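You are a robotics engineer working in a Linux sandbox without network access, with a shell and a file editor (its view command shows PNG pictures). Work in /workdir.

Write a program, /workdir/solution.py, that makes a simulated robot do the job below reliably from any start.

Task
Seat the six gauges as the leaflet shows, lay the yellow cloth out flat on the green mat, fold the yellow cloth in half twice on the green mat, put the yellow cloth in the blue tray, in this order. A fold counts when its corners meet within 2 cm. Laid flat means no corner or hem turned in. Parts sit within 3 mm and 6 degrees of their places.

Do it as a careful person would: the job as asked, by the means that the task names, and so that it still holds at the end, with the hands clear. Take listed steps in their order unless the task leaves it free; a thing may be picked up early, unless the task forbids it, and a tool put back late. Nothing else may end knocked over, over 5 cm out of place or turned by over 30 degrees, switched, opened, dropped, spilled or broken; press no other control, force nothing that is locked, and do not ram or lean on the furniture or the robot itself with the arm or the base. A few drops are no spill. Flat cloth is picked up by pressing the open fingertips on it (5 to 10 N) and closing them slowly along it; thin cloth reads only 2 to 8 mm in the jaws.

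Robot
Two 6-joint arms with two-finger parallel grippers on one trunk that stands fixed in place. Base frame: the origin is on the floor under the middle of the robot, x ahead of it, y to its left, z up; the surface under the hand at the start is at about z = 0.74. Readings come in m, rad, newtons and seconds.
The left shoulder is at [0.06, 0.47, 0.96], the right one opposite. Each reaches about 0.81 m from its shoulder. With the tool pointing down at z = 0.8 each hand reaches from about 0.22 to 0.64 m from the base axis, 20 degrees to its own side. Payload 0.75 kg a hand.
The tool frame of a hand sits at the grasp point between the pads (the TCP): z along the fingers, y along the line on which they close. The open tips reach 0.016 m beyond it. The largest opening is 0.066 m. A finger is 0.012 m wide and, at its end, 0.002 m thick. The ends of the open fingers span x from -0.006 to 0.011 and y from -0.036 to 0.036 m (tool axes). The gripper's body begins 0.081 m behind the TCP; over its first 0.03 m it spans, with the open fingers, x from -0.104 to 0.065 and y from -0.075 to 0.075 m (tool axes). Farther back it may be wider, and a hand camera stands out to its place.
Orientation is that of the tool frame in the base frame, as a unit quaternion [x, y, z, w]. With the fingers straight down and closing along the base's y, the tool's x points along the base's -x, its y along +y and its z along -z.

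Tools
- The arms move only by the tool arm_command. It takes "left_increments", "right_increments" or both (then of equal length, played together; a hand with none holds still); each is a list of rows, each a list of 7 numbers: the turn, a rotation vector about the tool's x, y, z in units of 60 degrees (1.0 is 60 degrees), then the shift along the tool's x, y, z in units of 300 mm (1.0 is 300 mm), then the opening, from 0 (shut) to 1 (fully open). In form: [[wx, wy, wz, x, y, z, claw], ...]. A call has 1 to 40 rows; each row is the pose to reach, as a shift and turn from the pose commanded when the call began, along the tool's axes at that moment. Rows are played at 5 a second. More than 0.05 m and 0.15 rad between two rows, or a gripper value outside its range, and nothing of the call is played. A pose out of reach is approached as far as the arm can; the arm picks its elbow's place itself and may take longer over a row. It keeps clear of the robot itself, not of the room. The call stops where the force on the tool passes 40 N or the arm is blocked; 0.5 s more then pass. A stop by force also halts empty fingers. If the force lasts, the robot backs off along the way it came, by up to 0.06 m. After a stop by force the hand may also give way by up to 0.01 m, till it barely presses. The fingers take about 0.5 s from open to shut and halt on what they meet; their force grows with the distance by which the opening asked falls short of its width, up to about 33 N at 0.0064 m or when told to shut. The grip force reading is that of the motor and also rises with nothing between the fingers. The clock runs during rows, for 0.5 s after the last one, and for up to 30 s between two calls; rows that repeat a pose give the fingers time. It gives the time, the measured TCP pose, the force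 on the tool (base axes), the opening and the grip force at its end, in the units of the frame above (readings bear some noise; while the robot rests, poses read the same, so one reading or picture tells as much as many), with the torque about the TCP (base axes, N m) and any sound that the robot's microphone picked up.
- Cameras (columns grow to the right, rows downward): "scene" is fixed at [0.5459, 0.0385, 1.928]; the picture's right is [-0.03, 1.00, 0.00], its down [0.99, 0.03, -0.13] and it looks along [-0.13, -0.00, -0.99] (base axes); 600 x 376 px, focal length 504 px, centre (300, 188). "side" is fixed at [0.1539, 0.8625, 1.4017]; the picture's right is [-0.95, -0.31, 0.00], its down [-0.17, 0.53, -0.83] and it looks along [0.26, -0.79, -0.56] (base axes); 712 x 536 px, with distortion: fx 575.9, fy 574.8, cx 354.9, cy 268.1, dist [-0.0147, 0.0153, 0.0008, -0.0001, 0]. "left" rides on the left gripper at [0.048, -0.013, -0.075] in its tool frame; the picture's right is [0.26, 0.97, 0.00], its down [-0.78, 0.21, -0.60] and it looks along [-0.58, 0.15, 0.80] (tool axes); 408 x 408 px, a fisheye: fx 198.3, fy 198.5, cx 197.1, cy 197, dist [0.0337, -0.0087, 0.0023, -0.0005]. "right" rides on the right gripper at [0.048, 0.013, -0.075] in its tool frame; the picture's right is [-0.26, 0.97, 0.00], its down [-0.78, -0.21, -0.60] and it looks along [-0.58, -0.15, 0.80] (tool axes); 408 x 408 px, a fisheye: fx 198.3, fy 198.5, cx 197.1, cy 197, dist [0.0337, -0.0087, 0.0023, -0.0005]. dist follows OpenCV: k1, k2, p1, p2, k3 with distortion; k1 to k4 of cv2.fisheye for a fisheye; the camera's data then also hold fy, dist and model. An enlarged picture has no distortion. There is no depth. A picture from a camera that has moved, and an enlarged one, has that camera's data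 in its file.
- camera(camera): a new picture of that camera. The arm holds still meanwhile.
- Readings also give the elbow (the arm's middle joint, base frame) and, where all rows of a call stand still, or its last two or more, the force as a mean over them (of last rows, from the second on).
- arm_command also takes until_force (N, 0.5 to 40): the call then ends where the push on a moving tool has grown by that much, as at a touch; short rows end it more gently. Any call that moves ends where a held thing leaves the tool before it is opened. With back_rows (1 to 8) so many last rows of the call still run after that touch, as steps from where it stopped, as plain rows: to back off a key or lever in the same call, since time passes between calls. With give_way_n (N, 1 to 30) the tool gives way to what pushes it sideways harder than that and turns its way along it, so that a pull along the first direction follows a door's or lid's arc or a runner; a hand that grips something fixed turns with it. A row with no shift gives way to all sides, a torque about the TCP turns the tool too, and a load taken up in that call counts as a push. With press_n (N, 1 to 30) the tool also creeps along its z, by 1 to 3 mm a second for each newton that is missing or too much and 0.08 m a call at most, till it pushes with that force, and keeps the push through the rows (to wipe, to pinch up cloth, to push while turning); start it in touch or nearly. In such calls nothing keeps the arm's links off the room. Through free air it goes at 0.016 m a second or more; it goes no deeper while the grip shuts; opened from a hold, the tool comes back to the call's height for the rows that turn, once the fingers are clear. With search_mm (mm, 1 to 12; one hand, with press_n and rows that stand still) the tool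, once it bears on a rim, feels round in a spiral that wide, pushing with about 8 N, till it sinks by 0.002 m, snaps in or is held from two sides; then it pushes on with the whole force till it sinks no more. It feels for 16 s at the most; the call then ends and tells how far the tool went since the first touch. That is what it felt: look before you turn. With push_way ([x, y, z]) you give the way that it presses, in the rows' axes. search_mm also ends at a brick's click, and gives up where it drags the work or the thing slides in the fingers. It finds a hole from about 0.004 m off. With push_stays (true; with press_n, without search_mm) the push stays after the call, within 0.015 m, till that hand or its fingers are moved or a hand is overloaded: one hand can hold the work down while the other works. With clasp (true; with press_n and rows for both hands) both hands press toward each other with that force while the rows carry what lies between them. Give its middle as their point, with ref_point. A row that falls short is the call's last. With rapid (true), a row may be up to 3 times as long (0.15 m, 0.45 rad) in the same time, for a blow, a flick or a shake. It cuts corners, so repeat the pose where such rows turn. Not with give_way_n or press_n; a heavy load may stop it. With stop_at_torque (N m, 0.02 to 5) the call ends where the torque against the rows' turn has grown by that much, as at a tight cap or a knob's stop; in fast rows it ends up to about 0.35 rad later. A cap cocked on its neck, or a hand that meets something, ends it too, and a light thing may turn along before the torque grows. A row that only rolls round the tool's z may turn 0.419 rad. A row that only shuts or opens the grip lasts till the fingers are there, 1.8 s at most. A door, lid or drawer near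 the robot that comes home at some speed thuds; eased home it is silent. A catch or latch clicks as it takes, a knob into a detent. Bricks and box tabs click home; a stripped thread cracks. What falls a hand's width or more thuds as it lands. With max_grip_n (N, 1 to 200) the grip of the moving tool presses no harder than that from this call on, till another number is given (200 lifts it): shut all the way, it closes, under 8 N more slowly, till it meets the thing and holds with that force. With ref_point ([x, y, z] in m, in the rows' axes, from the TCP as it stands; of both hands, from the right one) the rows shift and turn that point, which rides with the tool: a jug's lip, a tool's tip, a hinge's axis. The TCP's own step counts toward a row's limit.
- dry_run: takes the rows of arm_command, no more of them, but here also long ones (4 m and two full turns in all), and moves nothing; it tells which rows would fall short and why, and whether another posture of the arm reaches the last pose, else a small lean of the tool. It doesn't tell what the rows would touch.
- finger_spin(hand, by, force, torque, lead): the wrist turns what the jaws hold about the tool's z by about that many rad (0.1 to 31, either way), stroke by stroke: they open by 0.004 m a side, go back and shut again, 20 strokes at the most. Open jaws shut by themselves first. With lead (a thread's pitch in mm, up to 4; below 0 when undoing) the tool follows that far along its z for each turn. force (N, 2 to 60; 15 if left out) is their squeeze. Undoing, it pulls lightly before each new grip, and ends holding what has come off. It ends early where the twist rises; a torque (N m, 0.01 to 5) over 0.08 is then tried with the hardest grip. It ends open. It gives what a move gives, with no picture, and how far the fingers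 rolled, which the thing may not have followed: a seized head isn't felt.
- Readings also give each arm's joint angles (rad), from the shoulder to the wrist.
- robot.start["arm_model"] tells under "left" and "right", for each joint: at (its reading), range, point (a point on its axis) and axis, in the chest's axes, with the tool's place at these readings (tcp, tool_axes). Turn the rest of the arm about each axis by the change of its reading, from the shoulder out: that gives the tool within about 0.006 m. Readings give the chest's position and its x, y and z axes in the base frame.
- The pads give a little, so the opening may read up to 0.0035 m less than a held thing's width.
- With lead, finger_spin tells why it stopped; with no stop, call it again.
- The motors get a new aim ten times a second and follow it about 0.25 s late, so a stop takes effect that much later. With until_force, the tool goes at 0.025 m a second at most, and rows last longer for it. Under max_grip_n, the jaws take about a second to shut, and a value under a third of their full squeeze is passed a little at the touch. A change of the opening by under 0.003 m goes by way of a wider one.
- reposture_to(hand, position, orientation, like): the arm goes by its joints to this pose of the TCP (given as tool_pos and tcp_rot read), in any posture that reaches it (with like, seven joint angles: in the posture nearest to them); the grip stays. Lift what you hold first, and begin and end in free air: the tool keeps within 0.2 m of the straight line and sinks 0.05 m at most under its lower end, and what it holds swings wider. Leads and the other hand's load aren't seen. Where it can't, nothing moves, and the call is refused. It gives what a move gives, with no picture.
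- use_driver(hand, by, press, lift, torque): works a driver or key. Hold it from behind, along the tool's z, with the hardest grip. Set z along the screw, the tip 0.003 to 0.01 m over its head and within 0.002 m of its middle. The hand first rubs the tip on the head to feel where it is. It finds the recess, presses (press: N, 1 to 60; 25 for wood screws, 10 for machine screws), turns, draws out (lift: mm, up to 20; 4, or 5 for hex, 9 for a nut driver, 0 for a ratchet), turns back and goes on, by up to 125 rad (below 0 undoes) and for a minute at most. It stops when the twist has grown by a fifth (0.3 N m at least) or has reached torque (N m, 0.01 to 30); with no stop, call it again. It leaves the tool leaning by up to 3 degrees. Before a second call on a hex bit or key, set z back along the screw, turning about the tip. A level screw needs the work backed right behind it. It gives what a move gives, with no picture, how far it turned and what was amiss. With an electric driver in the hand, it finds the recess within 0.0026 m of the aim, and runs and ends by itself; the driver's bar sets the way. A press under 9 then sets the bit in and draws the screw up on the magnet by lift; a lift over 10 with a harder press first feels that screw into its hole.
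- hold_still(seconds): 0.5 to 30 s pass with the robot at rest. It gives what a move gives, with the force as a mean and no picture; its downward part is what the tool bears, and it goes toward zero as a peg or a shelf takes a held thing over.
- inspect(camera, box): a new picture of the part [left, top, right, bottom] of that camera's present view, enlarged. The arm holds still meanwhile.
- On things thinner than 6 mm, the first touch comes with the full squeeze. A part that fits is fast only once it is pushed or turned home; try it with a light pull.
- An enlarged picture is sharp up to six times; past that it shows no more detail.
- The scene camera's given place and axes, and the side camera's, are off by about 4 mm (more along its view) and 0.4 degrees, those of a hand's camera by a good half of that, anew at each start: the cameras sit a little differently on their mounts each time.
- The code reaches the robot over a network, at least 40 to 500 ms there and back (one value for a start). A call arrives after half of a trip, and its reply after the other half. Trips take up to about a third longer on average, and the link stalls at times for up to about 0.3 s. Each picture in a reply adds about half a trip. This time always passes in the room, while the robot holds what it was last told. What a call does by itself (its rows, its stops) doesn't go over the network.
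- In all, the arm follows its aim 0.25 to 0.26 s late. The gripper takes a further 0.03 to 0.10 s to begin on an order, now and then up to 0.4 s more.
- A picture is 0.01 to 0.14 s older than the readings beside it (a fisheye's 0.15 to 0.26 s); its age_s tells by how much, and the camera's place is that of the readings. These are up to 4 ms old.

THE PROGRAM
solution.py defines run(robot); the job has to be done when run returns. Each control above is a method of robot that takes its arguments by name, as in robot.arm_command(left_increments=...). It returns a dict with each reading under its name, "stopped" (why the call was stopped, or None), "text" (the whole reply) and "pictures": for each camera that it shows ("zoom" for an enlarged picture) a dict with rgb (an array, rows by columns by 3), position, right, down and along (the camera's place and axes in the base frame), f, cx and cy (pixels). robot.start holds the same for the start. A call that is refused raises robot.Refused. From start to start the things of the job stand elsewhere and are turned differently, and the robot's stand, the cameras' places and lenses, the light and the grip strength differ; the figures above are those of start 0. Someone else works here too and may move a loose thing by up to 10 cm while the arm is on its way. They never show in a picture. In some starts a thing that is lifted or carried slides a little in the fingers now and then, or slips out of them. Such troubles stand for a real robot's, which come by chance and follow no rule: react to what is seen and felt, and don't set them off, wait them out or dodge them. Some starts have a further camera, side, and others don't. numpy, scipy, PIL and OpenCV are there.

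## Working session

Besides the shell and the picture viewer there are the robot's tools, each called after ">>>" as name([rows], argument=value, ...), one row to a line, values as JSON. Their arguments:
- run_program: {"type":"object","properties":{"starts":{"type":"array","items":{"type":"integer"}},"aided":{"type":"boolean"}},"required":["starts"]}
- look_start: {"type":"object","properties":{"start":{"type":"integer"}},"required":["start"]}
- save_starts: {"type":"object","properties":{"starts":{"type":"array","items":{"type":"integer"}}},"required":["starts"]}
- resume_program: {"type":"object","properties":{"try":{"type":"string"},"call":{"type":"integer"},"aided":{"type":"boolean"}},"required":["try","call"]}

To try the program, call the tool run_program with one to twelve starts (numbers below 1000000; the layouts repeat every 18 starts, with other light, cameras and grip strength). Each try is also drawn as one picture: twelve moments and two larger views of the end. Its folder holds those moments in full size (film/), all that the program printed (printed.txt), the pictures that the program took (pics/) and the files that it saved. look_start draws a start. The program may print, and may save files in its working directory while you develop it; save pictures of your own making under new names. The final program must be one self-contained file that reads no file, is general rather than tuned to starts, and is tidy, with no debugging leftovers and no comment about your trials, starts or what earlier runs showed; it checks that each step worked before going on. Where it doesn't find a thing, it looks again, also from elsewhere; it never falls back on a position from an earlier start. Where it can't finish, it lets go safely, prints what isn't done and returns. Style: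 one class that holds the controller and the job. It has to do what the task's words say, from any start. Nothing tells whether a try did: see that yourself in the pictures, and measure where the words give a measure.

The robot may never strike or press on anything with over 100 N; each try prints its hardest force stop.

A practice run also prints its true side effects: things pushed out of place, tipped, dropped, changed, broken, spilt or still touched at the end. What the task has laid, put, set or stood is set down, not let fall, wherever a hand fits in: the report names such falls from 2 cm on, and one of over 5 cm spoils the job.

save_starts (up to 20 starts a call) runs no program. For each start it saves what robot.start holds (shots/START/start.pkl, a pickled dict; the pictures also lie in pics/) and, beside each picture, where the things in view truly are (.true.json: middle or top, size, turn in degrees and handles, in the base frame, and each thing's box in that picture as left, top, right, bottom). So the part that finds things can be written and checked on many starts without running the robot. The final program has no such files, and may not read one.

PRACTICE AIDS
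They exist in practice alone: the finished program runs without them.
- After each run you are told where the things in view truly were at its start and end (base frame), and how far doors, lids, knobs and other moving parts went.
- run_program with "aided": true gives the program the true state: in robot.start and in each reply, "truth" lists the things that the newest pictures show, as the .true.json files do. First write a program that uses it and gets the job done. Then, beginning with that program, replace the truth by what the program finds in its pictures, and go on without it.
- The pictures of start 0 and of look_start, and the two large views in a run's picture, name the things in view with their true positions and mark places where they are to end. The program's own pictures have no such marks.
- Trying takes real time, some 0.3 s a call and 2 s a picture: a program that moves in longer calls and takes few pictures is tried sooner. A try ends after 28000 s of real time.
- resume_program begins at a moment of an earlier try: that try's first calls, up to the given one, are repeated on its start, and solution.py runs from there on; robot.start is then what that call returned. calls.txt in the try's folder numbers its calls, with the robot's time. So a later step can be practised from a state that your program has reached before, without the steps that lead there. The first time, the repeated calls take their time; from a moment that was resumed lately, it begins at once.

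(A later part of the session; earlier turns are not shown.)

```bash
cd /workdir; cat src/p7_job.py; cat src/dbg.py; cat exp/common.py; cat exp/e68.py; cat go.sh
```

```text
#BEGIN CONSTANTS
MOST_CLOTH_MOVES = 90
MOST_SETBACKS = 12
#END CONSTANTS
    # ---------------------------------------------------------------- the job

    def is_strip(self, cloth):
        """Whether the cloth lies on the mat as a strip of half its size, with its long sides across the robot's view."""
        corners, sides, short = self.measure(cloth, 0)
        self.log("STRIP?", cloth["area"] / 0.09, sides * 1e3, short * 1e3)  #dbg
        return (0.45 < cloth["area"] / CLOTH_SIDE ** 2 < 0.58 and np.abs(sides[::2] - CLOTH_SIDE).max() < 0.025
                and np.abs(sides[1::2] - 0.155).max() < 0.025 and short.max() < 0.025
                and abs(wrap(heading(corners[0] - corners[1]) - 90)) < 20)

    def is_quarter(self, cloth):
        """Whether the cloth lies folded to a square of a quarter of its size."""
        corners, sides, short = self.measure(cloth, QUARTER_PLACES[self.far_hand()][2])
        self.log("QUARTER?", cloth["area"] / 0.09, sides * 1e3, short * 1e3)  #dbg
        return 0.2 < cloth["area"] / CLOTH_SIDE ** 2 < 0.3 and np.abs(sides - 0.15).max() < 0.035 and short.max() < 0.03

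    def in_tray(self, cloth):
        middle, yaw = self.tray
        return np.abs((cloth["outline"] - middle) @ np.array([way(yaw), way(yaw + 90)]).T).max() < TRAY_SIDE / 2 - 0.003

    def work_on_strip(self, cloth):
        """Evens the strip's layers, or folds it again once they are even."""
        self.touch_ups += 1
        shorts, aside = self.layer_offsets(cloth)
        misfit = max(abs(shorts.mean() - HEM_STEP) / 0.003, np.ptp(shorts) / 0.008, abs(aside) / 0.007)
        if misfit < 0.8 + 0.2 * self.touch_ups:
            self.fold_again(cloth)
            self.folds, self.touch_ups = 2, 0
        else:
            self.slide_layer(cloth, shorts, aside)

    def work_on_quarter(self, cloth):
        """Evens the quarter's halves, pats its tip once they are even, and then puts it away. Returns False, without
        a move, if its layers lie too far apart for that; the limits widen a little each time that they have."""
        self.touch_ups += 1
        if self.patted:
            self.half_offset(cloth)  #dbg
            self.put_away(cloth)
            return True
        cross, axes, offset = self.half_offset(cloth)
        strays = np.abs(np.linalg.solve(axes.T, (self.find_stripes(cloth)[0] - cross).T)).min(0) > 0.008
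        short = self.measure(cloth, QUARTER_PLACES[self.far_hand()][2])[2]
        misfit = max(length(offset) / (0.021 - 0.002 * self.touch_ups), short.max() / 0.016, strays.mean() / (0.25 + 0.05 * self.touch_ups))
        self.log("NEAT?", misfit, length(offset) * 1e3, short.max() * 1e3, strays.mean())  #dbg
        if misfit > 1 + 0.12 * self.refolds:
            self.refolds += 1
            return False
        if length(offset) > 0.007 + 0.002 * self.touch_ups and self.touch_ups < 4:
            self.slide_half(cross, axes, offset)
        else:
            self.patted = True
            self.pat(*self.quarter_corners(cloth)[0], 0.006)
        return True

    def work_on_cloth(self, cloth):
        """Makes the next move with the cloth as it lies now; a fold that has come out badly is undone.
        Returns whether the cloth is done."""
        if self.folds == 2 and self.is_quarter(cloth):
            if self.in_tray(cloth):
                return True
            if self.touch_ups < 8 and self.work_on_quarter(cloth):
                return False
        if self.folds == 1 and self.touch_ups < 6 and self.is_strip(cloth):
            self.work_on_strip(cloth)
            return False
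        self.folds = self.touch_ups = 0
        self.patted = not self.patted and cloth["area"] > 0.91 * CLOTH_SIDE ** 2
        if self.patted and self.pat_corners(cloth):
            return False
        self.patted = False
        if self.lies_flat(cloth) and self.setbacks < 3:
            self.fold_once(cloth)
            self.folds, self.shares = 1, []
        else:
            self.open_further(cloth)
        return False

    def do_cloth(self):
        """Lays the cloth flat, folds it twice and puts it into the tray, with a look before each move."""
        for _ in range(MOST_CLOTH_MOVES):
            try:
                cloth = self.look_at_cloth()
                self.trace_cloth(f"n{self.robot._n}f{self.folds}", cloth)  #dbg
                if self.work_on_cloth(cloth):
                    return
                self.setbacks = 0
            except self.mishaps as trouble:
                print("Trying again:", trouble)
                self.log("TROUBLE", trouble)  #dbg
                with contextlib.suppress(*self.mishaps):
                    self.recover_cloth()
                self.setbacks += 1
                if self.setbacks > MOST_SETBACKS:
                    break
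        raise Trouble("the yellow cloth is not folded and in the tray")

    def persist(self, step):
        """Does a step that only looks, up to three times until it works."""
        for _ in range(2):
            try:
                return step()
            except self.mishaps as trouble:
                print("Looking again:", trouble)
                self.log("TROUBLE look", trouble)  #dbg
        return step()

    def run(self):
        """Does the whole job in its order, and leaves the hands clear."""
        undone = ["seat the six gauges", "lay the yellow cloth flat, fold it twice and put it in the blue tray"]
        try:
            self.persist(self.survey)
            self.persist(self.calibrate)
            for step in self.seat_gauges, self.do_cloth:
                step()
                undone.pop(0)
        except self.mishaps as trouble:
            print("Giving up:", trouble)
            self.log("FAILED", trouble)  #dbg
            with contextlib.suppress(*self.mishaps):
                self.free_hand()
                self.recover_cloth()
        with contextlib.suppress(*self.mishaps):
            self.park(*HANDS)
        print("Not done: " + "; ".join(undone) if undone else "All done.")
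    # debugging aids (not in the final build)
    def log(self, *a):
        if not hasattr(self, "_f"):
            import time; self._f = open("log.txt", "w"); self._t = time.time(); self._np = 0; self._calls = []
        import time
        fmt = lambda v: np.array2string(np.asarray(v, float), precision=4 if np.abs(v).max() < 1.5 else 1, suppress_small=True, max_line_width=300).replace("\n", "") if isinstance(v, np.ndarray) and v.size else (f"{v:.4g}" if isinstance(v, (float, np.floating)) else str(v))
        self._f.write(f"[c{self.robot._n} t{self.reading['time_s']:.0f} w{time.time() - self._t:.0f}] " + " ".join(" ".join(fmt(v).split()) for v in a) + "\n"); self._f.flush()

    def trace_call(self, rows, options):
        r = self.reading
        import pickle
        with open("calls.pkl", "ab") as f:
            for h in rows: pickle.dump(dict(h=h, aim=self.inverse(h, *self.aim[h], self.read_joints(h), true=False), q=self.read_joints(h), J=self.forward(h, self.read_joints(h))[2], F=r[h + "_ft_force"], T=r[h + "_torque"], opt=options, stopped=r["stopped"]), f)
        extra = [l for l in r["text"].split("\n") if not l.startswith(("time_s", "left_", "right_", "chest", "left joints", "right joints", "stops so far"))]
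        self.log("  mv", len(next(iter(rows.values()))), *[f"{h[0]}:{np.round(self.pose(h)[0], 3).tolist()} e{np.round((self.pose(h)[0] - self.goal[h][0]) * 1e3, 1).tolist()} F{np.round(r[h + '_ft_force']).astype(int).tolist()} w{self.opening(h) * 1e3:.1f} g{r[h + '_finger_force']}".replace(", ", ",") for h in rows], *([options] if options else []), *extra)

    def trace_picture(self, camera, picture):
        pass

    def dump(self, name, **data):
        import pickle
        self.log("dump", name)
        pickle.dump(data, open(f"d_{self.robot._n:04d}_{name}.pkl", "wb"))

    def save_state(self, name):
        import pickle
        pickle.dump({k: v for k, v in self.__dict__.items() if k not in ("robot", "mishaps", "_f", "_t", "_np", "_calls")}, open(f"state_{name}.pkl", "wb"))
        self.log("STATE", name)

    def truth(self, name):
        for t in self.robot._last.get("truth", []):
            if t["name"] == name: return t


    def before_pinch(self, hand, pose):
        t = self.truth("yellow cloth")
        if t:
            p = pose["to"] + pose["axes"] @ TIPS; k = np.array(t["own_corners"]); c = k[length(k - p).argmin()]
            self.log("corner-from-pinch", hand, (c - p) * 1e3)

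    pics = False

    def shot(self, name, rgb):
        cv2.imwrite(f"z_{self.robot._n:04d}_{name}.jpg", rgb[..., ::-1])

    def trace_mask(self, name, image, mask):
        if self.pics:
            v = image.copy(); cv2.drawContours(v, cv2.findContours(mask.astype(np.uint8), 0, 1)[0], -1, (255, 0, 255)); self.shot(name, v)

    def trace_tips(self, name, hands, r=0.05):
        for h in hands if self.pics else ():
            p, A = self.pose(h)
            self.shot(name + h[0], self.take(h, p + (TIPS + r * np.array(list(itertools.product([-1, 1], [-1.2, 1.2], [0])))) @ A.T)["rgb"])

    def trace_side(self, name, c, r=0.2):
        if not self.pics: return
        if "side" not in self.frames:
            try: self.frames["side"] = self.wrap_picture(self.robot.camera(camera="side")["pictures"]["side"], "side")
            except Exception: self.frames["side"] = None
        if self.frames["side"] is None: return
        px = self.project(self.frames["side"], np.asarray(c) + r * np.array(list(itertools.product([-.8, .8], [-1, 1], [-.7, .7]))))
        self.shot(name, self.enlarge("side", np.clip(px.min(0), 0, [690, 510]), np.clip(px.max(0), 20, [712, 536]))["rgb"])

    def trace_cloth(self, name, cloth):
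        t = self.truth("yellow cloth"); rect = cv2.minAreaRect((cloth["outline"] * 1e3).astype(np.float32))
        self.log("CLOTH", name, "area", cloth["area"] / 0.09, "rect", np.sort(rect[1]), round(wrap(rect[2], 90)))
        if t:
            k = np.array(t["own_corners"])
            self.log("  TRUE", t["lies_open"], t["top_z"], "gaps", np.array([round(length(a - b) * 1e3) for a, b in itertools.combinations(k, 2)]), "z", (k[:, 2] - MAT_Z) * 1e3)
        self.shot(name, cloth["image"]); self.save_state(name)

    def trace_pair(self, pair):
        t = self.truth("yellow cloth")
        if t: self.log("  true corner dist", *[round(length(np.array(t["own_corners"])[:, :2] - g["at"]).min() * 1e3) for g in pair])

    def trace_corners(self, name):
        if self.pics:
            self.take("scene"); t = self.truth("yellow cloth")
            if t: self.log("K", name, t["lies_open"], *[str(np.round((np.array(k) - at(self.mat, MAT_Z)) * 1e3).astype(int).tolist()) for k in t["own_corners"]])

    def trace_quarter(self, cross, axes):
        t = self.truth("yellow cloth")
        if t and hasattr(self, "k0"):
            k, k0 = np.array(t["own_corners"]), self.k0; top = (k0[:, 1] - k0[:, 1].mean()) * SIDE[self.far_hand()] < 0
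            k = k[[*sorted(np.flatnonzero(~top), key=lambda a: -k0[a, 2]), *sorted(np.flatnonzero(top), key=lambda a: k0[a, 2])]]
            K = np.linalg.solve(axes.T, (k[:, :2] - cross).T).T * 1e3 - 74.5
            self.log("QK", "g%d xy%d" % (length(k[:, None] - k).max() * 1e3, length(k[:, None, :2] - k[:, :2]).max() * 1e3), " ".join("(%d %d %d)" % (*a, (z - MAT_Z) * 1e3) for a, z in zip(K, k[:, 2])))

def adopt(robot,path):
    j=restore(robot,path); j.toppled={}; j.missed=[]; j.__dict__.setdefault('patted',False); j.__dict__.setdefault('drawn_in',False); j.__dict__.setdefault('most_moves',14); j.__dict__.setdefault('slipped',False); j.reading=robot.start
    for h in HANDS:
        j.claw[h]=j.opening(h)/MAX_OPENING if j.opening(h)>0.012 else 0
        j.resume(h,False)
    return j
def look(j,name,r=0.17):
    cloth=j.look_at_cloth(); j.trace_cloth(name,cloth); j.trace_side(name+'s',at(cloth['middle'],0.75),r); return cloth
def close_up(j,hand,p,name,yaw=None,pitch=35,r=0.03):
    yaw=j.bearing(hand,p) if yaw is None else yaw
    pose=j.tips_to(at(p-0.055*way(yaw),0.775),tool_axes(yaw,pitch))
    j.reach_over(hand,pose['to'],pose['axes'],1.0)
    j.shot(name,j.take(hand,at(p,0.75)+r*np.array(list(itertools.product([-1,1],[-1,1],[-.4,.4]))))['rgb'])
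def corners(j,name=''):
    j.take('scene'); t=j.truth('yellow cloth')
    if t: j.log('K',name,t['lies_open'],*[str(np.round((np.array(k)-at(j.mat,MAT_Z))*1e3).astype(int).tolist()) for k in t['own_corners']])
def true_corners(j):
    j.take('scene'); k=np.array(j.truth('yellow cloth')['own_corners'])[:,:2]
    return k
def press_down(j,poses,press):
    j.move(**{hand: [dict(pose, to=at(pose["to"], 0.9)), {"by": UP * (pose["to"][2] - 0.865)}] for hand, pose in poses.items()})
    for hand in poses: j.locate(hand); j.trim(hand)
    j.move(pace=0.012, **{hand: {"to": pose["to"] + UP * 0.005} for hand, pose in poses.items()})
    down = unit(sum(-UP @ j.goal[hand][1] for hand in poses))
    j.move(rest=0, options={"press_n": press, "push_way": down.tolist()}, **{hand: {"rows": 5} for hand in poses})
import time
class Dev(Job):
    cap=2100
    def true_gap(self):
        k=np.array(self.truth("yellow cloth")["own_corners"]); return round(length(k[:,None]-k).max()*1e3),round(length(k[:,None,:2]-k[:,:2]).max()*1e3)
    def look_at_cloth(self):
        if time.time()-self._t>self.cap and self.folds==0: self.log('OUT OF TIME'); raise TimeoutError
        self.pics=self.folds>0
        return Job.look_at_cloth(self)
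    def is_quarter(self,cloth):
        ok=Job.is_quarter(self,cloth)
        if self.truth("yellow cloth"): self.log('TRUEGAP',self.touch_ups,ok,self.in_tray(cloth),*self.true_gap())
        return ok
    def fold_once(self,cloth):
        self.pics=True; self.log('FOLD1'); Job.fold_once(self,cloth)
    def fold_again(self,cloth):
        if self.truth("yellow cloth"): self.k0=np.array(self.truth("yellow cloth")['own_corners'])
        Job.fold_again(self,cloth)
    def do_cloth(self):
        self.log('GAUGES DONE',len(self.seated)); self.save_state('seated'); Job.do_cloth(self); self.log('ALL DONE')
def run(robot):
    j=Dev(Spy(robot)); j.log('go')
    with contextlib.suppress(TimeoutError): j.run()
#!/bin/bash
cd /workdir; cat exp/common.py exp/$1.py > tmp/e.py; python3 build.py tmp/e.py; python3 -m py_compile solution.py
```

```bash
cd /workdir; cat src/p5_cloth.py
```

```text
#BEGIN CONSTANTS
CLOTH_SIDE = 0.30
PINCH_OPENING = 0.05
GATHERED = 0.0038
LIGHT_GRIP = 2.5
FIRM_GRIP = 5
HEM_HOLD = 0.26
HELD_CLOTH = 0.0009
HANG_Z = 1.07
WIDEST_HOLD = 0.262
WEAVE_WEIGHT = 1.5
DRAG_CURVE = ((0.04, 1, 0), (0.3, 0.88, 0.1), (0.55, 0.72, 0.25), (0.76, 0.48, 0.45), (0.9, 0.24, 0.65), (0.98, 0.08, 0.85), (1, 0, 1))
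DRAW_IN_CURVE = ((0.04, 0.275), (0.3, 0.238), (0.55, 0.177), (0.75, 0.104), (0.9, 0.05), (1, 0.03), (1.005, 0.019), (1.01, 0.008))
TRAY_TOP = 0.77
TRAY_SIDE = 0.208
CORNER_WEIGHTS = [1.23, -0.45, -0.52, 0.09, -0.1, -0.94, -0.73, -0.28]
Hold = namedtuple("Hold", "middle yaw span axes")
#END CONSTANTS
    # ---------------------------------------------------------------- seeing the cloth

    def find_tray(self, pictures):
        """Finds the blue tray, and lists all that stands around the mat as upright posts."""
        points = self.plane(self.mat + [-0.16, -0.62], (200, 220), TRAY_TOP, 0.002)
        red, yellow, light = self.tints(self.mosaic(pictures, points))
        labels, count = ndimage.label(cv2.morphologyEx(((yellow < -0.25) & (red < -0.15)).astype(np.uint8), cv2.MORPH_OPEN, disc(1)))
        boxes = [cv2.minAreaRect(points[labels == label][:, :2].astype(np.float32)) for label in range(1, count + 1)]
        boxes = [box for box in boxes if np.abs(np.array(box[1]) - TRAY_SIDE).max() < 0.025]
        if not boxes:
            raise Trouble("the blue tray is not in view")
        self.tray = np.array(boxes[0][0]), wrap(boxes[0][2], 90)
        rim = [self.tray[0] + TRAY_SIDE * (way(angle) / 2 + slide * way(angle + 90))
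               for angle in self.tray[1] + np.arange(0, 360, 90) for slide in np.linspace(-0.5, 0.5, 20)]
        self.around = np.vstack([self.posts(), [(*point, 0.003, TRAY_TOP) for point in rim]])
        self.log("tray", *self.tray, boxes[0][1])  #dbg

    def cloth_mask(self, image, points):
        red, yellow, light = self.tints(image)
        sure = (yellow > 0.6) & (red > -0.08) & (red < 0.45) & (light > 3.3)
        likely = sure | (self.on_mat(points, 0.006) & (red > -0.1) & (yellow > 0.2))
        sure = largest_blob(cv2.morphologyEx(sure.astype(np.uint8), cv2.MORPH_OPEN, disc(2)))
        labels = ndimage.label(cv2.morphologyEx(likely.astype(np.uint8), cv2.MORPH_OPEN, disc(1)))[0]
        return ndimage.binary_fill_holes(np.isin(labels, labels[sure]) & (labels > 0))

    def spot_cloth(self, pictures):
        """The corners of a box around the cloth. The tray is found anew too, unless the cloth hides it."""
        try:
            self.find_tray(pictures)
        except Trouble:
            if self.tray is None:
                raise
        points = self.plane(MAP_ORIGIN, np.array(MAP_SHAPE) // 3, MAT_Z, 3 * MAP_STEP)
        near = np.abs(points[..., :2] - self.mat - [-0.02, -0.15]) < [0.235, 0.5]
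        mask = self.cloth_mask(self.mosaic(pictures, points) * near.all(-1, keepdims=True), points)
        if mask.sum() * (3 * MAP_STEP) ** 2 < 0.004:
            raise Trouble("the yellow cloth is not in view")
        return points[mask][:, :2].min(0) - 0.03, points[mask][:, :2].max(0) + 0.03

    def look_at_cloth(self):
        """The cloth from above, with both hands out of the way; failing that, from the right hand's camera."""
        self.park(*HANDS)
        pictures = [self.take("scene")]
        try:
            low, high = self.spot_cloth(pictures)
            pictures += self.take_tiles(low + 0.02, high - 0.02)
        except Trouble:
            pictures = [self.look_from("right", self.mat + [0.02, y], 1.05) for y in (-0.08, -0.34)]
            self.park("right")
            low, high = self.spot_cloth(pictures)
        points = self.plane(low, ((high - low) / MAP_STEP).astype(int), MAT_Z + 0.002)
        image = self.mosaic(pictures, points)
        cloth = {"image": image, "origin": low, "mask": self.cloth_mask(image, points)}
        cloth["outline"] = low + MAP_STEP * self.smooth_outline(cloth["mask"])
        cloth["area"] = cloth["mask"].sum() * MAP_STEP ** 2
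        self.dump("cloth", cloth=cloth, truth=self.truth("yellow cloth"), mat=self.mat)  #dbg
        return cloth

    @staticmethod
    def smooth_outline(mask):
        """A mask's outline in cells, anticlockwise and evenly spaced."""
        outline = ndimage.gaussian_filter1d(outline_of(mask), 1.0, axis=0, mode="wrap")
        if (outline[:, 0] * np.roll(outline[:, 1], -1) - outline[:, 1] * np.roll(outline[:, 0], -1)).sum() < 0:
            outline = outline[::-1]
        outline = np.vstack([outline, outline[:1]])
        run = np.r_[0, np.cumsum(length(np.diff(outline, axis=0)))]
        return np.stack([np.interp(np.arange(0, run[-1] - 0.5), run, column) for column in outline.T], 1)

    def find_tips(self, cloth):
        """The points of the cloth's outline, each with the odds that it is one of the cloth's own corners."""
        outline = self.smooth_outline(cloth["mask"])
        red, _, light = self.tints(cloth["image"], 1.0)
        inside = cv2.erode(cloth["mask"].astype(np.uint8), disc(6)) > 0
        stripes = np.clip(red - np.median(red[cloth["mask"]]) - 0.03, 0, 0.05) / 0.05
        creases = length(np.stack(np.gradient(blur(light, 1.0)), -1))

        def bend(reach):
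            ahead, behind = np.roll(outline, -reach, 0) - outline, outline - np.roll(outline, reach, 0)
            return np.degrees(np.arctan2(behind[:, 0] * ahead[:, 1] - behind[:, 1] * ahead[:, 0], (ahead * behind).sum(1)))

        bends = {reach: bend(reach) for reach in (5, 12, 25, 45)}
        peak = bends[5] + bends[12] + bends[25]
        cells = np.moveaxis(np.indices(inside.shape), 0, -1)
        tips = []
        for index in np.flatnonzero((peak == ndimage.maximum_filter1d(peak, 41, mode="wrap")) & (peak > 70)):
            tip = outline[index]
            sides = [outline[(index + sign * np.arange(4, 41)) % len(outline)] - tip for sign in (1, -1)]
            ways = [unit(side[20] - side[0]) for side in sides]
            inward = heading(ways[0]) + (heading(ways[1]) - heading(ways[0])) % 360 / 2
            along = (cells - tip) @ np.array([way(inward - 45), way(inward + 45)]).T
            cell = inside & (along.max(-1) < 58) & (along.min(-1) > -10)
            near = cell & (along.max(-1) < 40)
            crooked = sum(np.std(side @ [-straight[1], straight[0]]) for side, straight in zip(sides, ways))
            features = [min(bends[5][index], 75) / 30, abs(bends[12][index] - 88) / 30, max(0, 85 - bends[25][index]) / 30,
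                        max(0, bends[25][index] - 95) / 30, np.log(crooked + 0.5),
                        np.sqrt(stripes[cell].mean()) * 5 if cell.any() else 1,
                        np.log(creases[near].mean() * 100 + 0.3) if near.any() else 1, 1.0]
            tips.append({"at": cloth["origin"] + MAP_STEP * tip, "index": index, "inward": inward, "sharp": bends[25][index] > 60,
                         "features": features,  #dbg
                         "odds": 1 / (1 + np.exp(-np.dot(features, CORNER_WEIGHTS)))})
        return tips

    def find_stripes(self, cloth):
        """The points of the cloth that lie on one of its red stripes, and the stripes' headings there."""
        red = self.tints(cloth["image"], 0.5)[0]
        xx, xy, yy = (ndimage.gaussian_filter(red, 2.0, order) for order in ((2, 0), (1, 1), (0, 2)))
        ridge = xx - yy + 2j * xy
        found = (np.minimum(np.abs(ridge), -xx - yy) > 0.0025) & (cv2.erode(cloth["mask"].astype(np.uint8), disc(7)) > 0)
        return cloth["origin"] + MAP_STEP * np.argwhere(found), np.degrees(np.angle(ridge[found])) / 2

    @staticmethod
    def corners_of(cloth, yaw):
        """Where the straight sides of an oblong cloth meet, seen along about this heading:
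        near left, near right, far right, far left."""
        outline = cloth["outline"]
        yaw += wrap(cv2.minAreaRect((outline / MAP_STEP).astype(np.float32))[2] - yaw, 90)
        ends = [np.argmax(outline @ way(yaw + angle)) for angle in (45, 135, 225, 315, 45)]
        lines = []
        for first, last in zip(ends, ends[1:]):
            side = np.roll(outline, -first, 0)[:max(4, (last - first) % len(outline))]
            side = side[len(side) // 10:len(side) - len(side) // 10]
            dx, dy, x, y = cv2.fitLine(side.astype(np.float32), cv2.DIST_L1, 0, 1e-4, 1e-3).ravel()
            lines.append(np.cross([x, y, 1], [x + dx, y + dy, 1]))
        corners = np.cross(lines, np.roll(lines, -1, 0))
        return corners[:, :2] / (corners[:, 2:] + 1e-9)

    def glance(self, hand, picture, point, reach=0.045):
        """The cloth around a point as a hand's camera shows it, placed where the arm reckons its hand to be."""
        points = self.plane(point[:2] - reach, (int(2 * reach / MAP_STEP),) * 2, point[2])
        image = self.mosaic([dict(picture, **self.camera_pose(hand, *self.pose(hand)))], points)
        view = {"image": image, "origin": point[:2] - reach, "mask": self.cloth_mask(image, points)}
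        self.trace_mask("g" + hand[0], image, view["mask"])  #dbg
        return view

    # ---------------------------------------------------------------- handling the cloth

    def plan_pinch(self, hand, point, across, inward, least_pitch=14):
        """The best way to pinch at a point, closing along about the heading across: cost and pose.
        The heading inward leads farther onto the cloth."""
        bearing, plans = self.bearing(hand, point), []
        for yaw in bearing + np.arange(-100, 101, 5):
            plans.append((abs(wrap(yaw + 90 - across, 180)) + 0.03 * abs(yaw - bearing), yaw))
        best = np.inf, None
        for cost, yaw in sorted(plans):
            for pitch in range(least_pitch, 45, 3):
                total = cost + 0.3 * pitch + max(0, pitch - 35)
                if total >= best[0]:
                    break
                pose = self.tips_to(at(point, self.ground(point)), tool_axes(yaw, pitch),
                                    claw=PINCH_OPENING / MAX_OPENING, inward=0.005 * way(inward))
                distance, bend = self.stretch(hand, pose["to"], pose["axes"])
                if (0.26 < distance < 0.565 and 0.4 < bend < 2
                        and self.clearance(pose["to"], pose["axes"], PINCH_OPENING, self.around) > 0.006):
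                    best = total, pose
        return best

    def hover_over(self, poses):
        """Brings the fingertips of one or both hands to just above their poses. Returns each hand's picture from there."""
        self.move(**{hand: [dict(pose, to=at(pose["to"], 0.9)), {"by": UP * (pose["to"][2] - 0.865)}] for hand, pose in poses.items()})
        pictures = {hand: self.locate(hand) for hand in poses}
        for hand in poses:
            self.trim(hand)
        return pictures

    def press(self, force, **routes):
        """Moves hands while they press downward."""
        down = unit(sum(-UP @ self.goal[hand][1] for hand in routes))
        self.move(pace=0.005, rest=0, options={"press_n": force, "push_way": down.tolist()}, **routes)

    def touch_down(self, poses, force=6.5):
        """Presses hovering fingertips on the cloth."""
        self.move(pace=0.012, **{hand: {"to": pose["to"] + UP * 0.005} for hand, pose in poses.items()})
        self.press(force, **{hand: {"rows": 5} for hand in poses})

    def jaws(self, hands, opening, force=200, rows=1):
        """Brings the jaws to an opening; cloth that shifts between them may stop a call on the way."""
        for _ in range(4):
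            with contextlib.suppress(Trouble):
                self.move(rest=2, options={"max_grip_n": force}, **{hand: {"claw": opening / MAX_OPENING, "rows": rows} for hand in hands})
                return
            rows = 2
        self.claw.update({hand: opening / MAX_OPENING for hand in hands})

    def lift_off(self, *hands, by=0.025):
        """Raises hands that have pressed on the bench, and takes up the height that the pressing has left them at."""
        with contextlib.suppress(Trouble):
            self.move(pace=0.012, **{hand: {"by": UP * by} for hand in hands})
        for hand in hands:
            self.aim[hand] = self.aim[hand][0] + UP * (self.pose(hand)[0] - self.goal[hand][0]), self.aim[hand][1]

    def gather(self, hands, force):
        """Closes pressing fingertips along the cloth and lifts it a little. It is held lightly, because
        a hard squeeze leaves kinks."""
        self.trace_tips("pre", hands)  #dbg
        self.jaws(hands, GATHERED, rows=6)
        self.jaws(hands, 0, force)
        self.lift_off(*hands)
        self.log("PINCH", *[f"{h[0]}{self.opening(h) * 1e3:.1f}mm/{self.reading[h + '_finger_force']:.0f}N" for h in hands])  #dbg
        self.trace_tips("pin", hands)  #dbg

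    def pinch(self, poses, force, attempts=3):
        """Picks the cloth up with one or both hands. A hand that gets nothing tries again farther in."""
        for attempt in range(attempts):
            if attempt:
                self.move(rest=0, options={"max_grip_n": 200}, **{hand: {"by": UP * 0.03} for hand in poses})
                poses = {hand: dict(pose, to=pose["to"] + at(pose["inward"], 0)) for hand, pose in poses.items()}
            self.hover_over(poses)
            self.touch_down(poses)
            self.gather(poses, force)
            poses = {hand: pose for hand, pose in poses.items() if self.opening(hand) < HELD_CLOTH}
            if not poses:
                return
        self.check_hold(*poses)

    def check_hold(self, *hands):
        for hand in hands:
            if self.opening(hand) < HELD_CLOTH:
                raise Trouble(f"the {hand} hand does not hold the cloth")

    def within_reach(self, hand, point, axes, reach=0.565):
        """A waypoint for the fingertips with these axes, leant outward or inward only as far as reach demands."""
        across = at(way(self.bearing(hand, point) - 90), 0)
        for lean in sorted(range(-30, 91), key=abs):
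            pose = self.tips_to(point, turn(across * np.radians(lean)) @ axes)
            distance, bend = self.stretch(hand, pose["to"], pose["axes"])
            if distance < reach and 0.38 < bend < 2.0:
                if point[2] > 0.86 or (self.clearance(pose["to"], pose["axes"], 0.03, self.around) > 0.005 and (
                        pose["to"] + self.gripper_shape(0.0) @ pose["axes"].T)[:, 2].min() > min(0.755, point[2] - 0.01)):
                    return pose
                break
        raise Trouble(f"the {hand} hand cannot reach {np.round(point, 2)}")

    @staticmethod
    def hold_of(poses, splay=14, tilt=0):
        """How two hands will hold the cloth after these pinches: wrists splayed apart, fingers tilted outward."""
        left, right = (poses[hand]["to"] + poses[hand]["axes"] @ TIPS for hand in HANDS)
        yaw = wrap(heading(left - right) - 90)
        rolls = {hand: np.clip(wrap(heading(poses[hand]["axes"][:, 1]) - 90 - yaw + 45 * SIDE[hand]), -85, 85) - 45 * SIDE[hand]
                 for hand in HANDS}
        axes = {hand: turn([0, -np.radians(tilt), 0]) @ turn([-np.radians(splay) * SIDE[hand], 0, 0]) @ tool_axes(rolls[hand])
< truncated lines 259-295 >
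... axes = {hand: self.goal[hand][1] for hand in hands}
            self.jaws(hands, 0.016)
            self.move(rest=2, **{hand: {"claw": claw, "by": axes[hand][:, 1] * axes[hand][2, 1] * claw * 0.045, "rows": 3} for hand in hands})
            self.move(pace=0.014, rest=0, **{hand: [{"by": -0.017 * axes[hand][:, 2]}, {"by": UP * 0.055}] for hand in hands})
            self.jaws(hands, 0)
            hands = [hand for hand in hands if self.opening(hand) > HELD_CLOTH]
            if not hands:
                return
            self.log("HOOKED", hands)  #dbg
            self.move(pace=0.02, **{hand: {"by": -UP * 0.06} for hand in hands})

    def trail(self, hand):
        """Lets the cloth hang from one hand, then draws it out across the mat toward that hand's side."""
        side, route, now = SIDE[hand], [], self.tips(hand)
        roll = np.clip(wrap(heading(self.goal[hand][1][:, 1]) - 90 - self.bearing(hand, now)), -70, 70)
        path = [at(now, max(now[2], 0.95)), at(now, 1.17)] + [
            at(self.mat + [-0.06, y * side], z) for y, z in ((-0.14, 1.17), (-0.13, 1.08), (-0.03, 0.94), (0.08, 0.81), (0.15 - 0.02 * side, 0.765))]
        for point in path:
            bearing = self.bearing(hand, point)
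            route.append(self.first_feasible(lambda back: self.within_reach(hand, point - at(back * way(bearing), 0), tool_axes(bearing + roll)),
                                             np.arange(0, 0.3, 0.01)))
        self.move(rest=3, **{hand: route[:3]})
        self.move(pace=0.03, **{hand: route[3:]})
        self.let_go(hand)

    def recover_cloth(self):
        """After trouble, lays whatever the hands still hold on the bench, and frees them."""
        holding = [hand for hand in HANDS if self.claw[hand] == 0 and self.opening(hand) > HELD_CLOTH]
        if not holding or max(self.tips(hand)[2] for hand in holding) < 0.83:
            self.let_go(*[hand for hand in HANDS if self.tips(hand)[2] < 0.83] or HANDS)
            return
        other = HANDS[holding[-1] == "left"]
        self.move(**{other: {"claw": 1.0}})
        self.move(**{other: {"by": at(-0.05 * way(self.bearing(other, self.tips(other))), 0.04)}})
        self.park(other)
        self.trail(holding[-1])

    # ---------------------------------------------------------------- laying the cloth flat

    def find_grips(self, cloth):
        """Places to take hold of. The fingers close along the cloth's outline, and keep far enough
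        from its points to leave no kink in a corner."""
        outline, grips = cloth["outline"], []
        spots = [(tip, side * 38) for tip in cloth["tips"] for side in (1, -1)]
        spots += [({"at": outline[index], "index": index, "sharp": False, "odds": 0.0}, 0) for index in range(0, len(outline) - 10, 25)
                  if all(abs(wrap(index - tip["index"], len(outline))) > 50 for tip in cloth["tips"])]
        for spot, slide in spots:
            behind, middle, ahead = outline[(spot["index"] + slide + np.array([-25, 0, 25])) % len(outline)]
            along = heading(ahead - behind)
            point = middle + 0.012 * way(along + 90)
            fingers = (point + np.outer([-0.5, 0.5], PINCH_OPENING * way(along)) - cloth["origin"]) / MAP_STEP
            off = 2 - ndimage.map_coordinates(cloth["mask"].astype(float), fingers.T, order=0).sum()
            kinks = sum(tip["odds"] for tip in cloth["tips"] if length(tip["at"] - point) < 0.03)
            tried = sum(length(point - place) < 0.02 for place in self.tried)
            grips.append(dict(spot, point=point, along=along, worth=spot["odds"] + 0.2 * spot["sharp"] - 0.3 * off - kinks - 0.5 * tried))
        return grips

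    def plan_grip(self, hand, grip):
        return self.plan_pinch(hand, grip["point"], grip["along"], grip["along"] + 90)

    def lane(self, x):
        """A point on the line along which the cloth is laid, this far beyond the mat's middle."""
        return np.array([self.mat[0] + x, np.clip(0, self.mat[1] - 0.012, self.mat[1])])

    def plan_spread(self, hold):
        """Routes to hang the cloth from both hands and to lay it on the mat, moving outward."""
        def plan(far):
            start = self.lane(max(-0.2, far - 0.31, 0.28 - self.mat[0]))
            lay = self.abreast(hold, [(start, HANG_Z, 0)] + self.drag_path(start, self.lane(far), 0, 0.25, MAT_Z + 0.035))
            return self.abreast(hold, self.hang_path(hold, self.lane(-0.12), 0, HANG_Z)), lay

        return self.first_feasible(plan, np.arange(0.14, 0.02, -0.015))

    @staticmethod
    def along_weave(stripes, first, last):
        """How well the line between two points follows the stripes beside it: 1 along a hem, -1 along a diagonal."""
        (points, headings), along = stripes, unit(last - first)
        near = length(points - first - np.outer(np.clip((points - first) @ along, 0, length(last - first)), along)) < 0.045
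        return np.cos(4 * np.radians(headings[near] - heading(along))).sum() / (near.sum() + 100)

    def choose_pair(self, cloth, grips):
        """The best two grips for opening the cloth further with both hands: their pinches, or None."""
        pairs, stripes = [], self.find_stripes(cloth)
        for left, right in itertools.permutations(grips, 2):
            span, yaw = length(left["point"] - right["point"]), wrap(heading(left["point"] - right["point"]) - 90)
            if 0.13 < span < 0.31 and abs(yaw) < 100 and max(left["odds"], right["odds"]) > 0:
                detour = abs(wrap(left["index"] - right["index"], len(cloth["outline"]))) * MAP_STEP / (length(left["at"] - right["at"]) + 1e-3) - 1
                worth = left["worth"] + right["worth"] + max(left["odds"], right["odds"]) / 2 + 2 * min(1.0, span / WIDEST_HOLD)
                worth += WEAVE_WEIGHT * self.along_weave(stripes, left["at"], right["at"])
                pairs.append((worth - min(1.5, 8 * detour) - abs(yaw) / 300 - left["at"][0] - right["at"][0], left, right))
        best = -np.inf, None, None
        for worth, left, right in sorted(pairs, key=lambda pair: -pair[0])[:60]:
            if worth < best[0]:
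                break
            (cost, pose), (other_cost, other) = self.plan_grip("left", left), self.plan_grip("right", right)
            worth -= (cost + other_cost) / 150
            if worth > best[0] and self.hand_gap([(one["to"], one["axes"]) for one in (pose, other)]) > 0.025:
                with contextlib.suppress(Trouble):
                    self.plan_spread(self.hold_of({"left": pose, "right": other}))
                    best = worth, {"left": pose, "right": other}, (left, right)
        return best[1:]

    def tauten(self, hold):
        """Parts the hands low over the bench until the cloth between them is about taut, which shows as a growing lag.
        Returns the new hold."""
        def lag():
            left, right = (place + axes @ TIPS for place, axes in map(self.pose, HANDS))
            return hold.span - length(left - right)

        place, lags = [(hold.middle, MAT_Z + 0.06, hold.yaw)], []
        while hold.span < WIDEST_HOLD - 0.005:
            wider = hold._replace(span=min(WIDEST_HOLD, hold.span + 0.009 * bool(lags)))
            try:
                routes = self.abreast(wider, place)
                self.abreast(wider, self.hang_path(wider, self.lane(-0.12), 0, HANG_Z))
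            except Trouble:
                break
            hold = wider
            self.move(pace=0.02, **routes)
            lags.append(lag())
            if lags[-1] > max(0.006, min(lags[-3:]) + 0.005):
                self.log("TAUT", hold.span, np.array(lags[-6:]) * 1e3)  #dbg
                return hold._replace(span=hold.span - lags[-1] - 0.006)
        self.log("WIDE", hold.span, np.array(lags[-6:]) * 1e3)  #dbg
        return hold

    def spread(self, poses):
        """Hangs the cloth from two pinches and lays it outward, which leaves its free hem nearest to the robot."""
        hold = self.hold_of(poses)
        self.log("SPREAD span", hold.span, "yaw", hold.yaw)  #dbg
        self.pinch(poses, FIRM_GRIP)
        may_tauten, self.slipped = not self.slipped, True
        if may_tauten:
            hold = self.tauten(hold)
        self.check_hold(*HANDS)
        hang, lay = self.plan_spread(hold)
        self.move(pace=0.035, rest=4, **hang)
        self.check_hold(*HANDS)
        self.slipped = False
        self.move(pace=0.025, **lay)
        self.let_go(*HANDS)

    def free_hem(self, cloth):
        """The left and right corner of a whole, straight hem that faces the robot, or None."""
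        outline, hems = cloth["outline"], []
        for left, right in itertools.permutations([tip for tip in cloth["tips"] if tip["odds"] > 0.25], 2):
            span, yaw = length(left["at"] - right["at"]), wrap(heading(left["at"] - right["at"]) - 90)
            run = (right["index"] - left["index"]) % len(outline) * MAP_STEP
            skew = max(abs(wrap(left["inward"] - yaw + 45)), abs(wrap(right["inward"] - yaw - 45)))
            if 0.27 < span < 0.315 and run < 0.32 and abs(yaw) < 45 and skew < 25:
                hems.append((left["odds"] + right["odds"], left["at"], right["at"]))
        self.log("HEMS", *[(round(h[0], 2), round(length(h[1] - h[2]), 3)) for h in hems])  #dbg
        return max(hems, key=lambda hem: hem[0])[1:] if hems else None

    def plan_draw_in(self, corners):
        """Shallow pinches at both corners of a hem, and routes to hang the cloth from them and to lay it toward the robot.
        The hem stays a little slack and the fingers point along the trailing cloth, or it would be creased."""
        yaw = wrap(heading(corners[0] - corners[1]) - 90)
        poses = {hand: self.plan_pinch(hand, corner - 0.001 * way(yaw) - 0.014 * SIDE[hand] * way(yaw + 90), yaw, yaw)[1]
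                 for hand, corner in zip(HANDS, corners)}
        if not all(poses.values()):
            raise Trouble("the cloth's corners are out of reach")
        hold = self.hold_of(poses, 8, 40)._replace(span=HEM_HOLD)

        def plan(far):
            start, end = self.lane(far), self.lane(max(-0.172, far - 0.31, 0.32 - self.mat[0]))
            lay = [(start + gone * (end - start), MAT_Z + height, 0) for gone, height in DRAW_IN_CURVE]
            return poses, self.abreast(hold, self.hang_path(hold, start, 0, HANG_Z)), self.abreast(hold, lay)

        return self.first_feasible(plan, np.arange(0.17, 0.08, -0.015))

    def draw_in(self, poses, hang, lay):
        self.log("DRAW IN")  #dbg
        self.pinch(poses, LIGHT_GRIP)
        self.move(pace=0.035, rest=3, **hang)
        self.check_hold(*HANDS)
        self.move(pace=0.02, **lay)
        self.let_go(*HANDS)

    def fetch(self, grips):
        """Draws the cloth out across the mat with one hand."""
        plans = [(*self.plan_grip(hand, grip), hand, grip) for grip in grips for hand in HANDS
                 if abs(grip["point"][1] - 0.47 * SIDE[hand]) < 0.65]
        plans = [plan for plan in plans if plan[1]]
        if not plans:
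            raise Trouble("the yellow cloth is out of reach")
        _, pose, hand, grip = min(plans, key=lambda plan: plan[0] / 150 - plan[3]["worth"])
        self.log("FETCH", hand, grip["odds"])  #dbg
        self.tried.append(grip["point"])
        self.pinch({hand: pose}, FIRM_GRIP)
        self.trail(hand)

    def plan_touch(self, point, across):
        """The hand that best reaches a point with its jaws along about the heading across, and its pose."""
        plans = {hand: self.plan_pinch(hand, point, across, 0, 2) for hand in HANDS}
        hand = min(HANDS, key=lambda hand: plans[hand][0])
        if not plans[hand][1]:
            raise Trouble("the yellow cloth is out of reach")
        return hand, plans[hand][1]

    def pat(self, corner, outward, thickness=0.0):
        """Strokes a corner that stands up outward, and presses it flat with the shut fingertips."""
        hand, pose = self.plan_touch(corner - 0.014 * outward, heading(outward))
        pose = dict(pose, to=pose["to"] + UP * thickness, claw=0.0)
        start = dict(pose, to=pose["to"] + at(-0.032 * outward, 0.004))
        self.hover_over({hand: start})
        self.move(pace=0.012, rest=0, **{hand: {"to": start["to"] + UP * 0.005}})
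        self.touch_down({hand: pose}, 8)
        self.lift_off(hand, by=0.06)
        return hand

    def pat_corners(self, cloth):
        """Pats those corners of the open cloth that do not reach out fully. Returns whether there were any."""
        corners, _, short = self.measure(cloth, 0)
        curled = np.flatnonzero((short > 0.006) & (short < 0.03))
        self.log("PAT", curled)  #dbg
        for index in curled:
            self.park(self.pat(corners[index], unit(corners[index] - corners[index - 2])))
        return len(curled) > 0

    def measure(self, cloth, yaw):
        """An oblong cloth's corners, its sides (near, right, far, left), and how far its outline falls short
        of each corner."""
        corners = self.corners_of(cloth, yaw)
        short = length(cloth["outline"][:, None] - corners).min(0)
        return corners, length(np.roll(corners, -1, 0) - corners), short

    def lies_flat(self, cloth):
        """Whether the cloth lies on the mat at its full size, with no corner or hem turned in. The limits widen
        a little each time that it has come close."""
        corners, sides, short = self.measure(cloth, 0)
        slack = min(0.02, 0.004 * sum(share > 0.9 for share in self.shares))
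        self.log("FLAT?", cloth["area"] / 0.09, sides * 1e3, short * 1e3)  #dbg
        return (cloth["area"] > (0.945 - 2 * slack) * CLOTH_SIDE ** 2 and np.abs(sides - CLOTH_SIDE).max() < 0.021 + slack
                and short.max() < 0.012 + slack / 2 and self.on_mat(corners, -slack).all()
                and abs(wrap(heading(corners[0] - corners[1]) - 90)) < 20)

    def open_further(self, cloth):
        """One move that opens the cloth: by a free hem if there is one, else by two grips, else, or if those
        have got nowhere, by one."""
        cloth = dict(cloth, tips=self.find_tips(cloth))
        self.shares.append(cloth["area"] / CLOTH_SIDE ** 2)
        stuck = len(self.shares) > 3 and self.shares[-1] < 0.55 and np.ptp(self.shares[-3:]) < 0.05
        if stuck:
            self.shares.append(0)
        corners = self.free_hem(cloth)
        if corners and not self.drawn_in:
            self.drawn_in = True
            self.draw_in(*self.plan_draw_in(corners))
            return
        self.drawn_in = False
        grips = self.find_grips(cloth)
        poses, pair = (None, None) if stuck else self.choose_pair(cloth, grips)
        if poses:
            self.log("PAIR", *[grip["odds"] for grip in pair]); self.trace_pair(pair)  #dbg
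            self.tried += [grip["point"] for grip in pair]
            self.spread(poses)
        else:
            self.fetch(grips)
        self.tried.clear()
```

```bash
cd /workdir; for r in 100 101 102 103 104 105 106 107 108 109 110 111 112 113 126 130 131 132; do for d in runs/${r}_*; do [ -f $d/log.txt ] && grep -h -E "K clamped|K dragged|TRUEGAP|STRADDLE" $d/log.txt | tail -n 6 | sed "s|^|$(basename $d) |" | cut -c1-170; done; done 2>/dev/null | head -150
```

```text
126_start55 [c56 t685 w137] STRADDLE 0 21 24
130_start55 [c4 t686 w2] STRADDLE 0 21 23
130_start55 [c15 t703 w38] K clamped 0.23 [-15, -6, 65] [-32, -16, 44] [-11, 2, 46] [-19, -6, 35]
130_start55 [c17 t710 w58] K dragged 0.24 [34, -248, 97] [18, -231, 81] [39, -249, 71] [-41, -7, 1]
131_start55 [c3 t666 w1] STRADDLE 0 0 22
131_start55 [c13 t682 w31] K clamped 0.21 [-18, 70, 19] [-21, 69, 16] [-17, 77, 3] [-20, 73, 1]
132_start55 [c3 t686 w1] STRADDLE 0 0 23
132_start55 [c14 t704 w38] K clamped 0.22 [-21, -5, 13] [-31, -16, 13] [-16, -3, 1] [-24, -18, 1]
132_start55 [c17 t706 w50] K dragged 0.23 [12, -80, 14] [2, -92, 13] [16, -76, 1] [9, -91, 1]
```

```bash
cd /workdir; for d in runs/162_start{99,102,103,104,105,106,107}; do echo == $d; grep -h -E "K clamped|K dragged|TRUEGAP|STRADDLE|LEANS|QK|PINCH" $d/log.txt | awk '/STRADDLE/{f=NR} {a[NR]=$0} END{for(i=f-3;i<=NR && i<f+8;i++)print a[i]}' | cut -c1-170; done; ls runs | tail -80 | tr '\n' ' '
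```

```text
== runs/162_start99
[c390 t678 w1031] QK g8 xy5 (-3 1 3) (-3 3 1) (-4 2 6) (-2 -1 7)
[c399 t693 w1045] TRUEGAP 2 True False 8 7
[c399 t693 w1045] QK g8 xy7 (-5 1 2) (-6 3 1) (-3 3 4) (-1 -1 5)
[c399 t693 w1045] STRADDLE 0 0 22
[c399 t693 w1045] LEANS 57.25 -102.3 [0, 0, 0, 0, 0, 5]
[c408 t712 w1066] PINCH r3.9mm/6N
[c410 t712 w1068] K clamped 0.23 [41, -79, 1] [40, -79, 3] [40, -82, 3] [36, -82, 2]
[c412 t716 w1076] K dragged 0.23 [39, -88, 1] [53, -93, 9] [54, -96, 6] [43, -95, 1]
[c420 t738 w1110] TRUEGAP 3 True True 17 16
== runs/162_start102
[c608 t1147 w1659] QK g18 xy16 (-8 -7 4) (-17 -3 13) (-2 -9 18) (-4 -10 22)
[c617 t1164 w1673] TRUEGAP 1 True False 17 13
[c617 t1164 w1673] QK g16 xy13 (-10 -6 1) (-12 0 6) (-1 -7 11) (-1 -7 15)
[c617 t1164 w1673] STRADDLE 0 0 20
[c617 t1164 w1673] LEANS 11.94 -56.94 [0, 0, 0, 0, 15, 21]
[c626 t1183 w1700] PINCH r2.7mm/7N
[c628 t1183 w1702] K clamped 0.24 [-20, -16, 10] [-22, -17, 14] [-29, 1, 1] [-28, -1, 6]
[c630 t1186 w1711] K dragged 0.23 [15, -79, 8] [14, -81, 13] [3, -58, 1] [6, -66, 5]
[c638 t1205 w1743] TRUEGAP 2 True True 29 26
== runs/162_start103
[c675 t1172 w1772] QK g22 xy21 (-14 6 3) (-12 3 6) (-10 -14 6) (-6 -3 8)
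[c684 t1186 w1785] TRUEGAP 1 True False 23 22
[c684 t1186 w1785] QK g22 xy22 (-15 6 3) (-12 1 6) (-11 -15 6) (-6 -4 7)
[c684 t1186 w1785] STRADDLE 0 0 19
[c684 t1186 w1785] LEANS 55.64 -100.6 [0, 0, 0, 0, 10, 18]
[c692 t1203 w1806] PINCH r3.7mm/7N
[c694 t1203 w1808] K clamped 0.23 [6, -7, 7] [-5, 0, 6] [-2, -22, 3] [-3, -18, 5]
[c696 t1207 w1816] K dragged 0.22 [30, -88, 6] [19, -89, 6] [30, -101, 3] [29, -102, 5]
[c704 t1225 w1849] TRUEGAP 2 True True 16 16
== runs/162_start104
[c657 t1180 w1728] QK g23 xy17 (-12 8 1) (-10 6 5) (-6 -4 11) (-6 -7 17)
[c666 t1195 w1742] TRUEGAP 1 True False 21 17
[c666 t1195 w1743] QK g21 xy17 (-12 9 1) (-7 4 6) (-5 -6 11) (-5 -7 14)
[c666 t1195 w1743] STRADDLE 0 0 12
[c666 t1195 w1743] LEANS 12.89 -57.04 [0, 0, 0, 0, 14, 20]
[c676 t1213 w1769] PINCH r2.9mm/6N
[c678 t1213 w1771] K clamped 0.25 [-8, -7, 4] [-11, -15, 9] [-11, -18, 15] [-14, -3, 1]
[c680 t1216 w1778] K dragged 0.25 [22, -63, 4] [19, -70, 9] [21, -76, 13] [14, -57, 1]
[c688 t1233 w1810] TRUEGAP 2 True True 28 25
== runs/162_start105
[c366 t666 w962] QK g27 xy25 (2 -2 1) (5 2 3) (-16 -10 15) (-7 -4 18)
[c375 t682 w983] TRUEGAP 1 True False 17 15
[c375 t682 w983] QK g17 xy15 (-3 -6 1) (0 -1 3) (-15 -5 11) (-7 -4 12)
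[c375 t682 w983] STRADDLE 0 0 20
[c375 t682 w983] LEANS 63.31 -108.3 [0, 0, 0, 0, 0, 5]
[c384 t701 w1009] PINCH r3.5mm/7N
[c386 t701 w1012] K clamped 0.23 [44, -96, 3] [26, -98, 10] [31, -98, 11] [43, -89, 1]
[c388 t706 w1022] K dragged 0.23 [66, -105, 3] [51, -117, 10] [52, -122, 10] [57, -98, 1]
[c396 t725 w1056] TRUEGAP 2 True True 32 29
== runs/162_start106
[c669 t1128 w1739] QK g24 xy13 (-8 -4 1) (-11 -7 3) (-9 -4 11) (-11 -18 21)
[c678 t1143 w1752] TRUEGAP 1 True False 21 12
[c678 t1143 w1753] QK g21 xy11 (-11 -4 1) (-10 -7 2) (-7 -3 7) (-9 -15 19)
[c678 t1143 w1753] STRADDLE 0 0 19
[c678 t1143 w1753] LEANS 11.67 -56.67 [0, 0, 0, 0, 16, 22]
[c687 t1159 w1772] PINCH r2.9mm/6N
[c689 t1159 w1774] K clamped 0.22 [-7, -7, 5] [-12, -17, 17] [-16, 8, 1] [-14, -2, 1]
[c691 t1162 w1782] K dragged 0.25 [21, -77, 5] [17, -90, 16] [-3, -36, 1] [13, -72, 1]
[c699 t1179 w1811] TRUEGAP 2 False True 70 69
[c708 t1202 w1846] PINCH r3.2mm/5N
[c726 t1238 w1899] PINCH l3.7mm/6N r2.6mm/8N
== runs/162_start107
[c329 t641 w992] QK g12 xy10 (-9 -2 1) (-6 2 4) (-2 0 8) (0 -6 8)
[c338 t657 w1009] TRUEGAP 1 True False 16 15
[c338 t657 w1009] QK g16 xy14 (-15 -9 1) (-11 -5 2) (-4 -4 4) (-1 -6 8)
[c338 t657 w1009] STRADDLE 0 0 22
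[c338 t657 w1009] LEANS 58.86 -103.9 [0, 0, 0, 0, 25, 32]
[c347 t677 w1035] PINCH r3.8mm/6N
[c349 t677 w1038] K clamped 0.23 [4, -75, 1] [8, -71, 5] [-8, -73, 1] [-6, -78, 3]
[c351 t682 w1047] K dragged 0.23 [34, -84, 2] [34, -79, 5] [22, -91, 1] [28, -93, 3]
[c359 t701 w1080] TRUEGAP 2 True True 12 11
124_start55 125_start55 126_start55 127_start55 128_start55 129_start55 130_start55 131_start55 132_start55 133_start57 134_start72 134_start73 134_start74 134_start75 134_start76 134_start77 134_start78 134_start79 134_start80 134_start81 134_start82 134_start83 135_start57 136_start57 137_start77 138_start79 139_start77 140_start77 141_start79 142_start77 143_start77 144_start79 145_start79 146_start77 147_start77 148_start79 149_start79 150_start77 151_start77 152_start79 153_start83 154_start58 155_start82 156_start82 157_start84 157_start85 157_start86 157_start87 157_start88 157_start89 157_start90 157_start91 157_start92 157_start93 157_start94 157_start95 158_start100 158_start101 158_start102 158_start103 158_start104 158_start105 158_start106 158_start107 158_start96 158_start97 158_start98 158_start99 162_start100 162_start101 162_start102 162_start103 162_start104 162_start105 162_start106 162_start107 162_start96 162_start97 162_start98 162_start99 
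```

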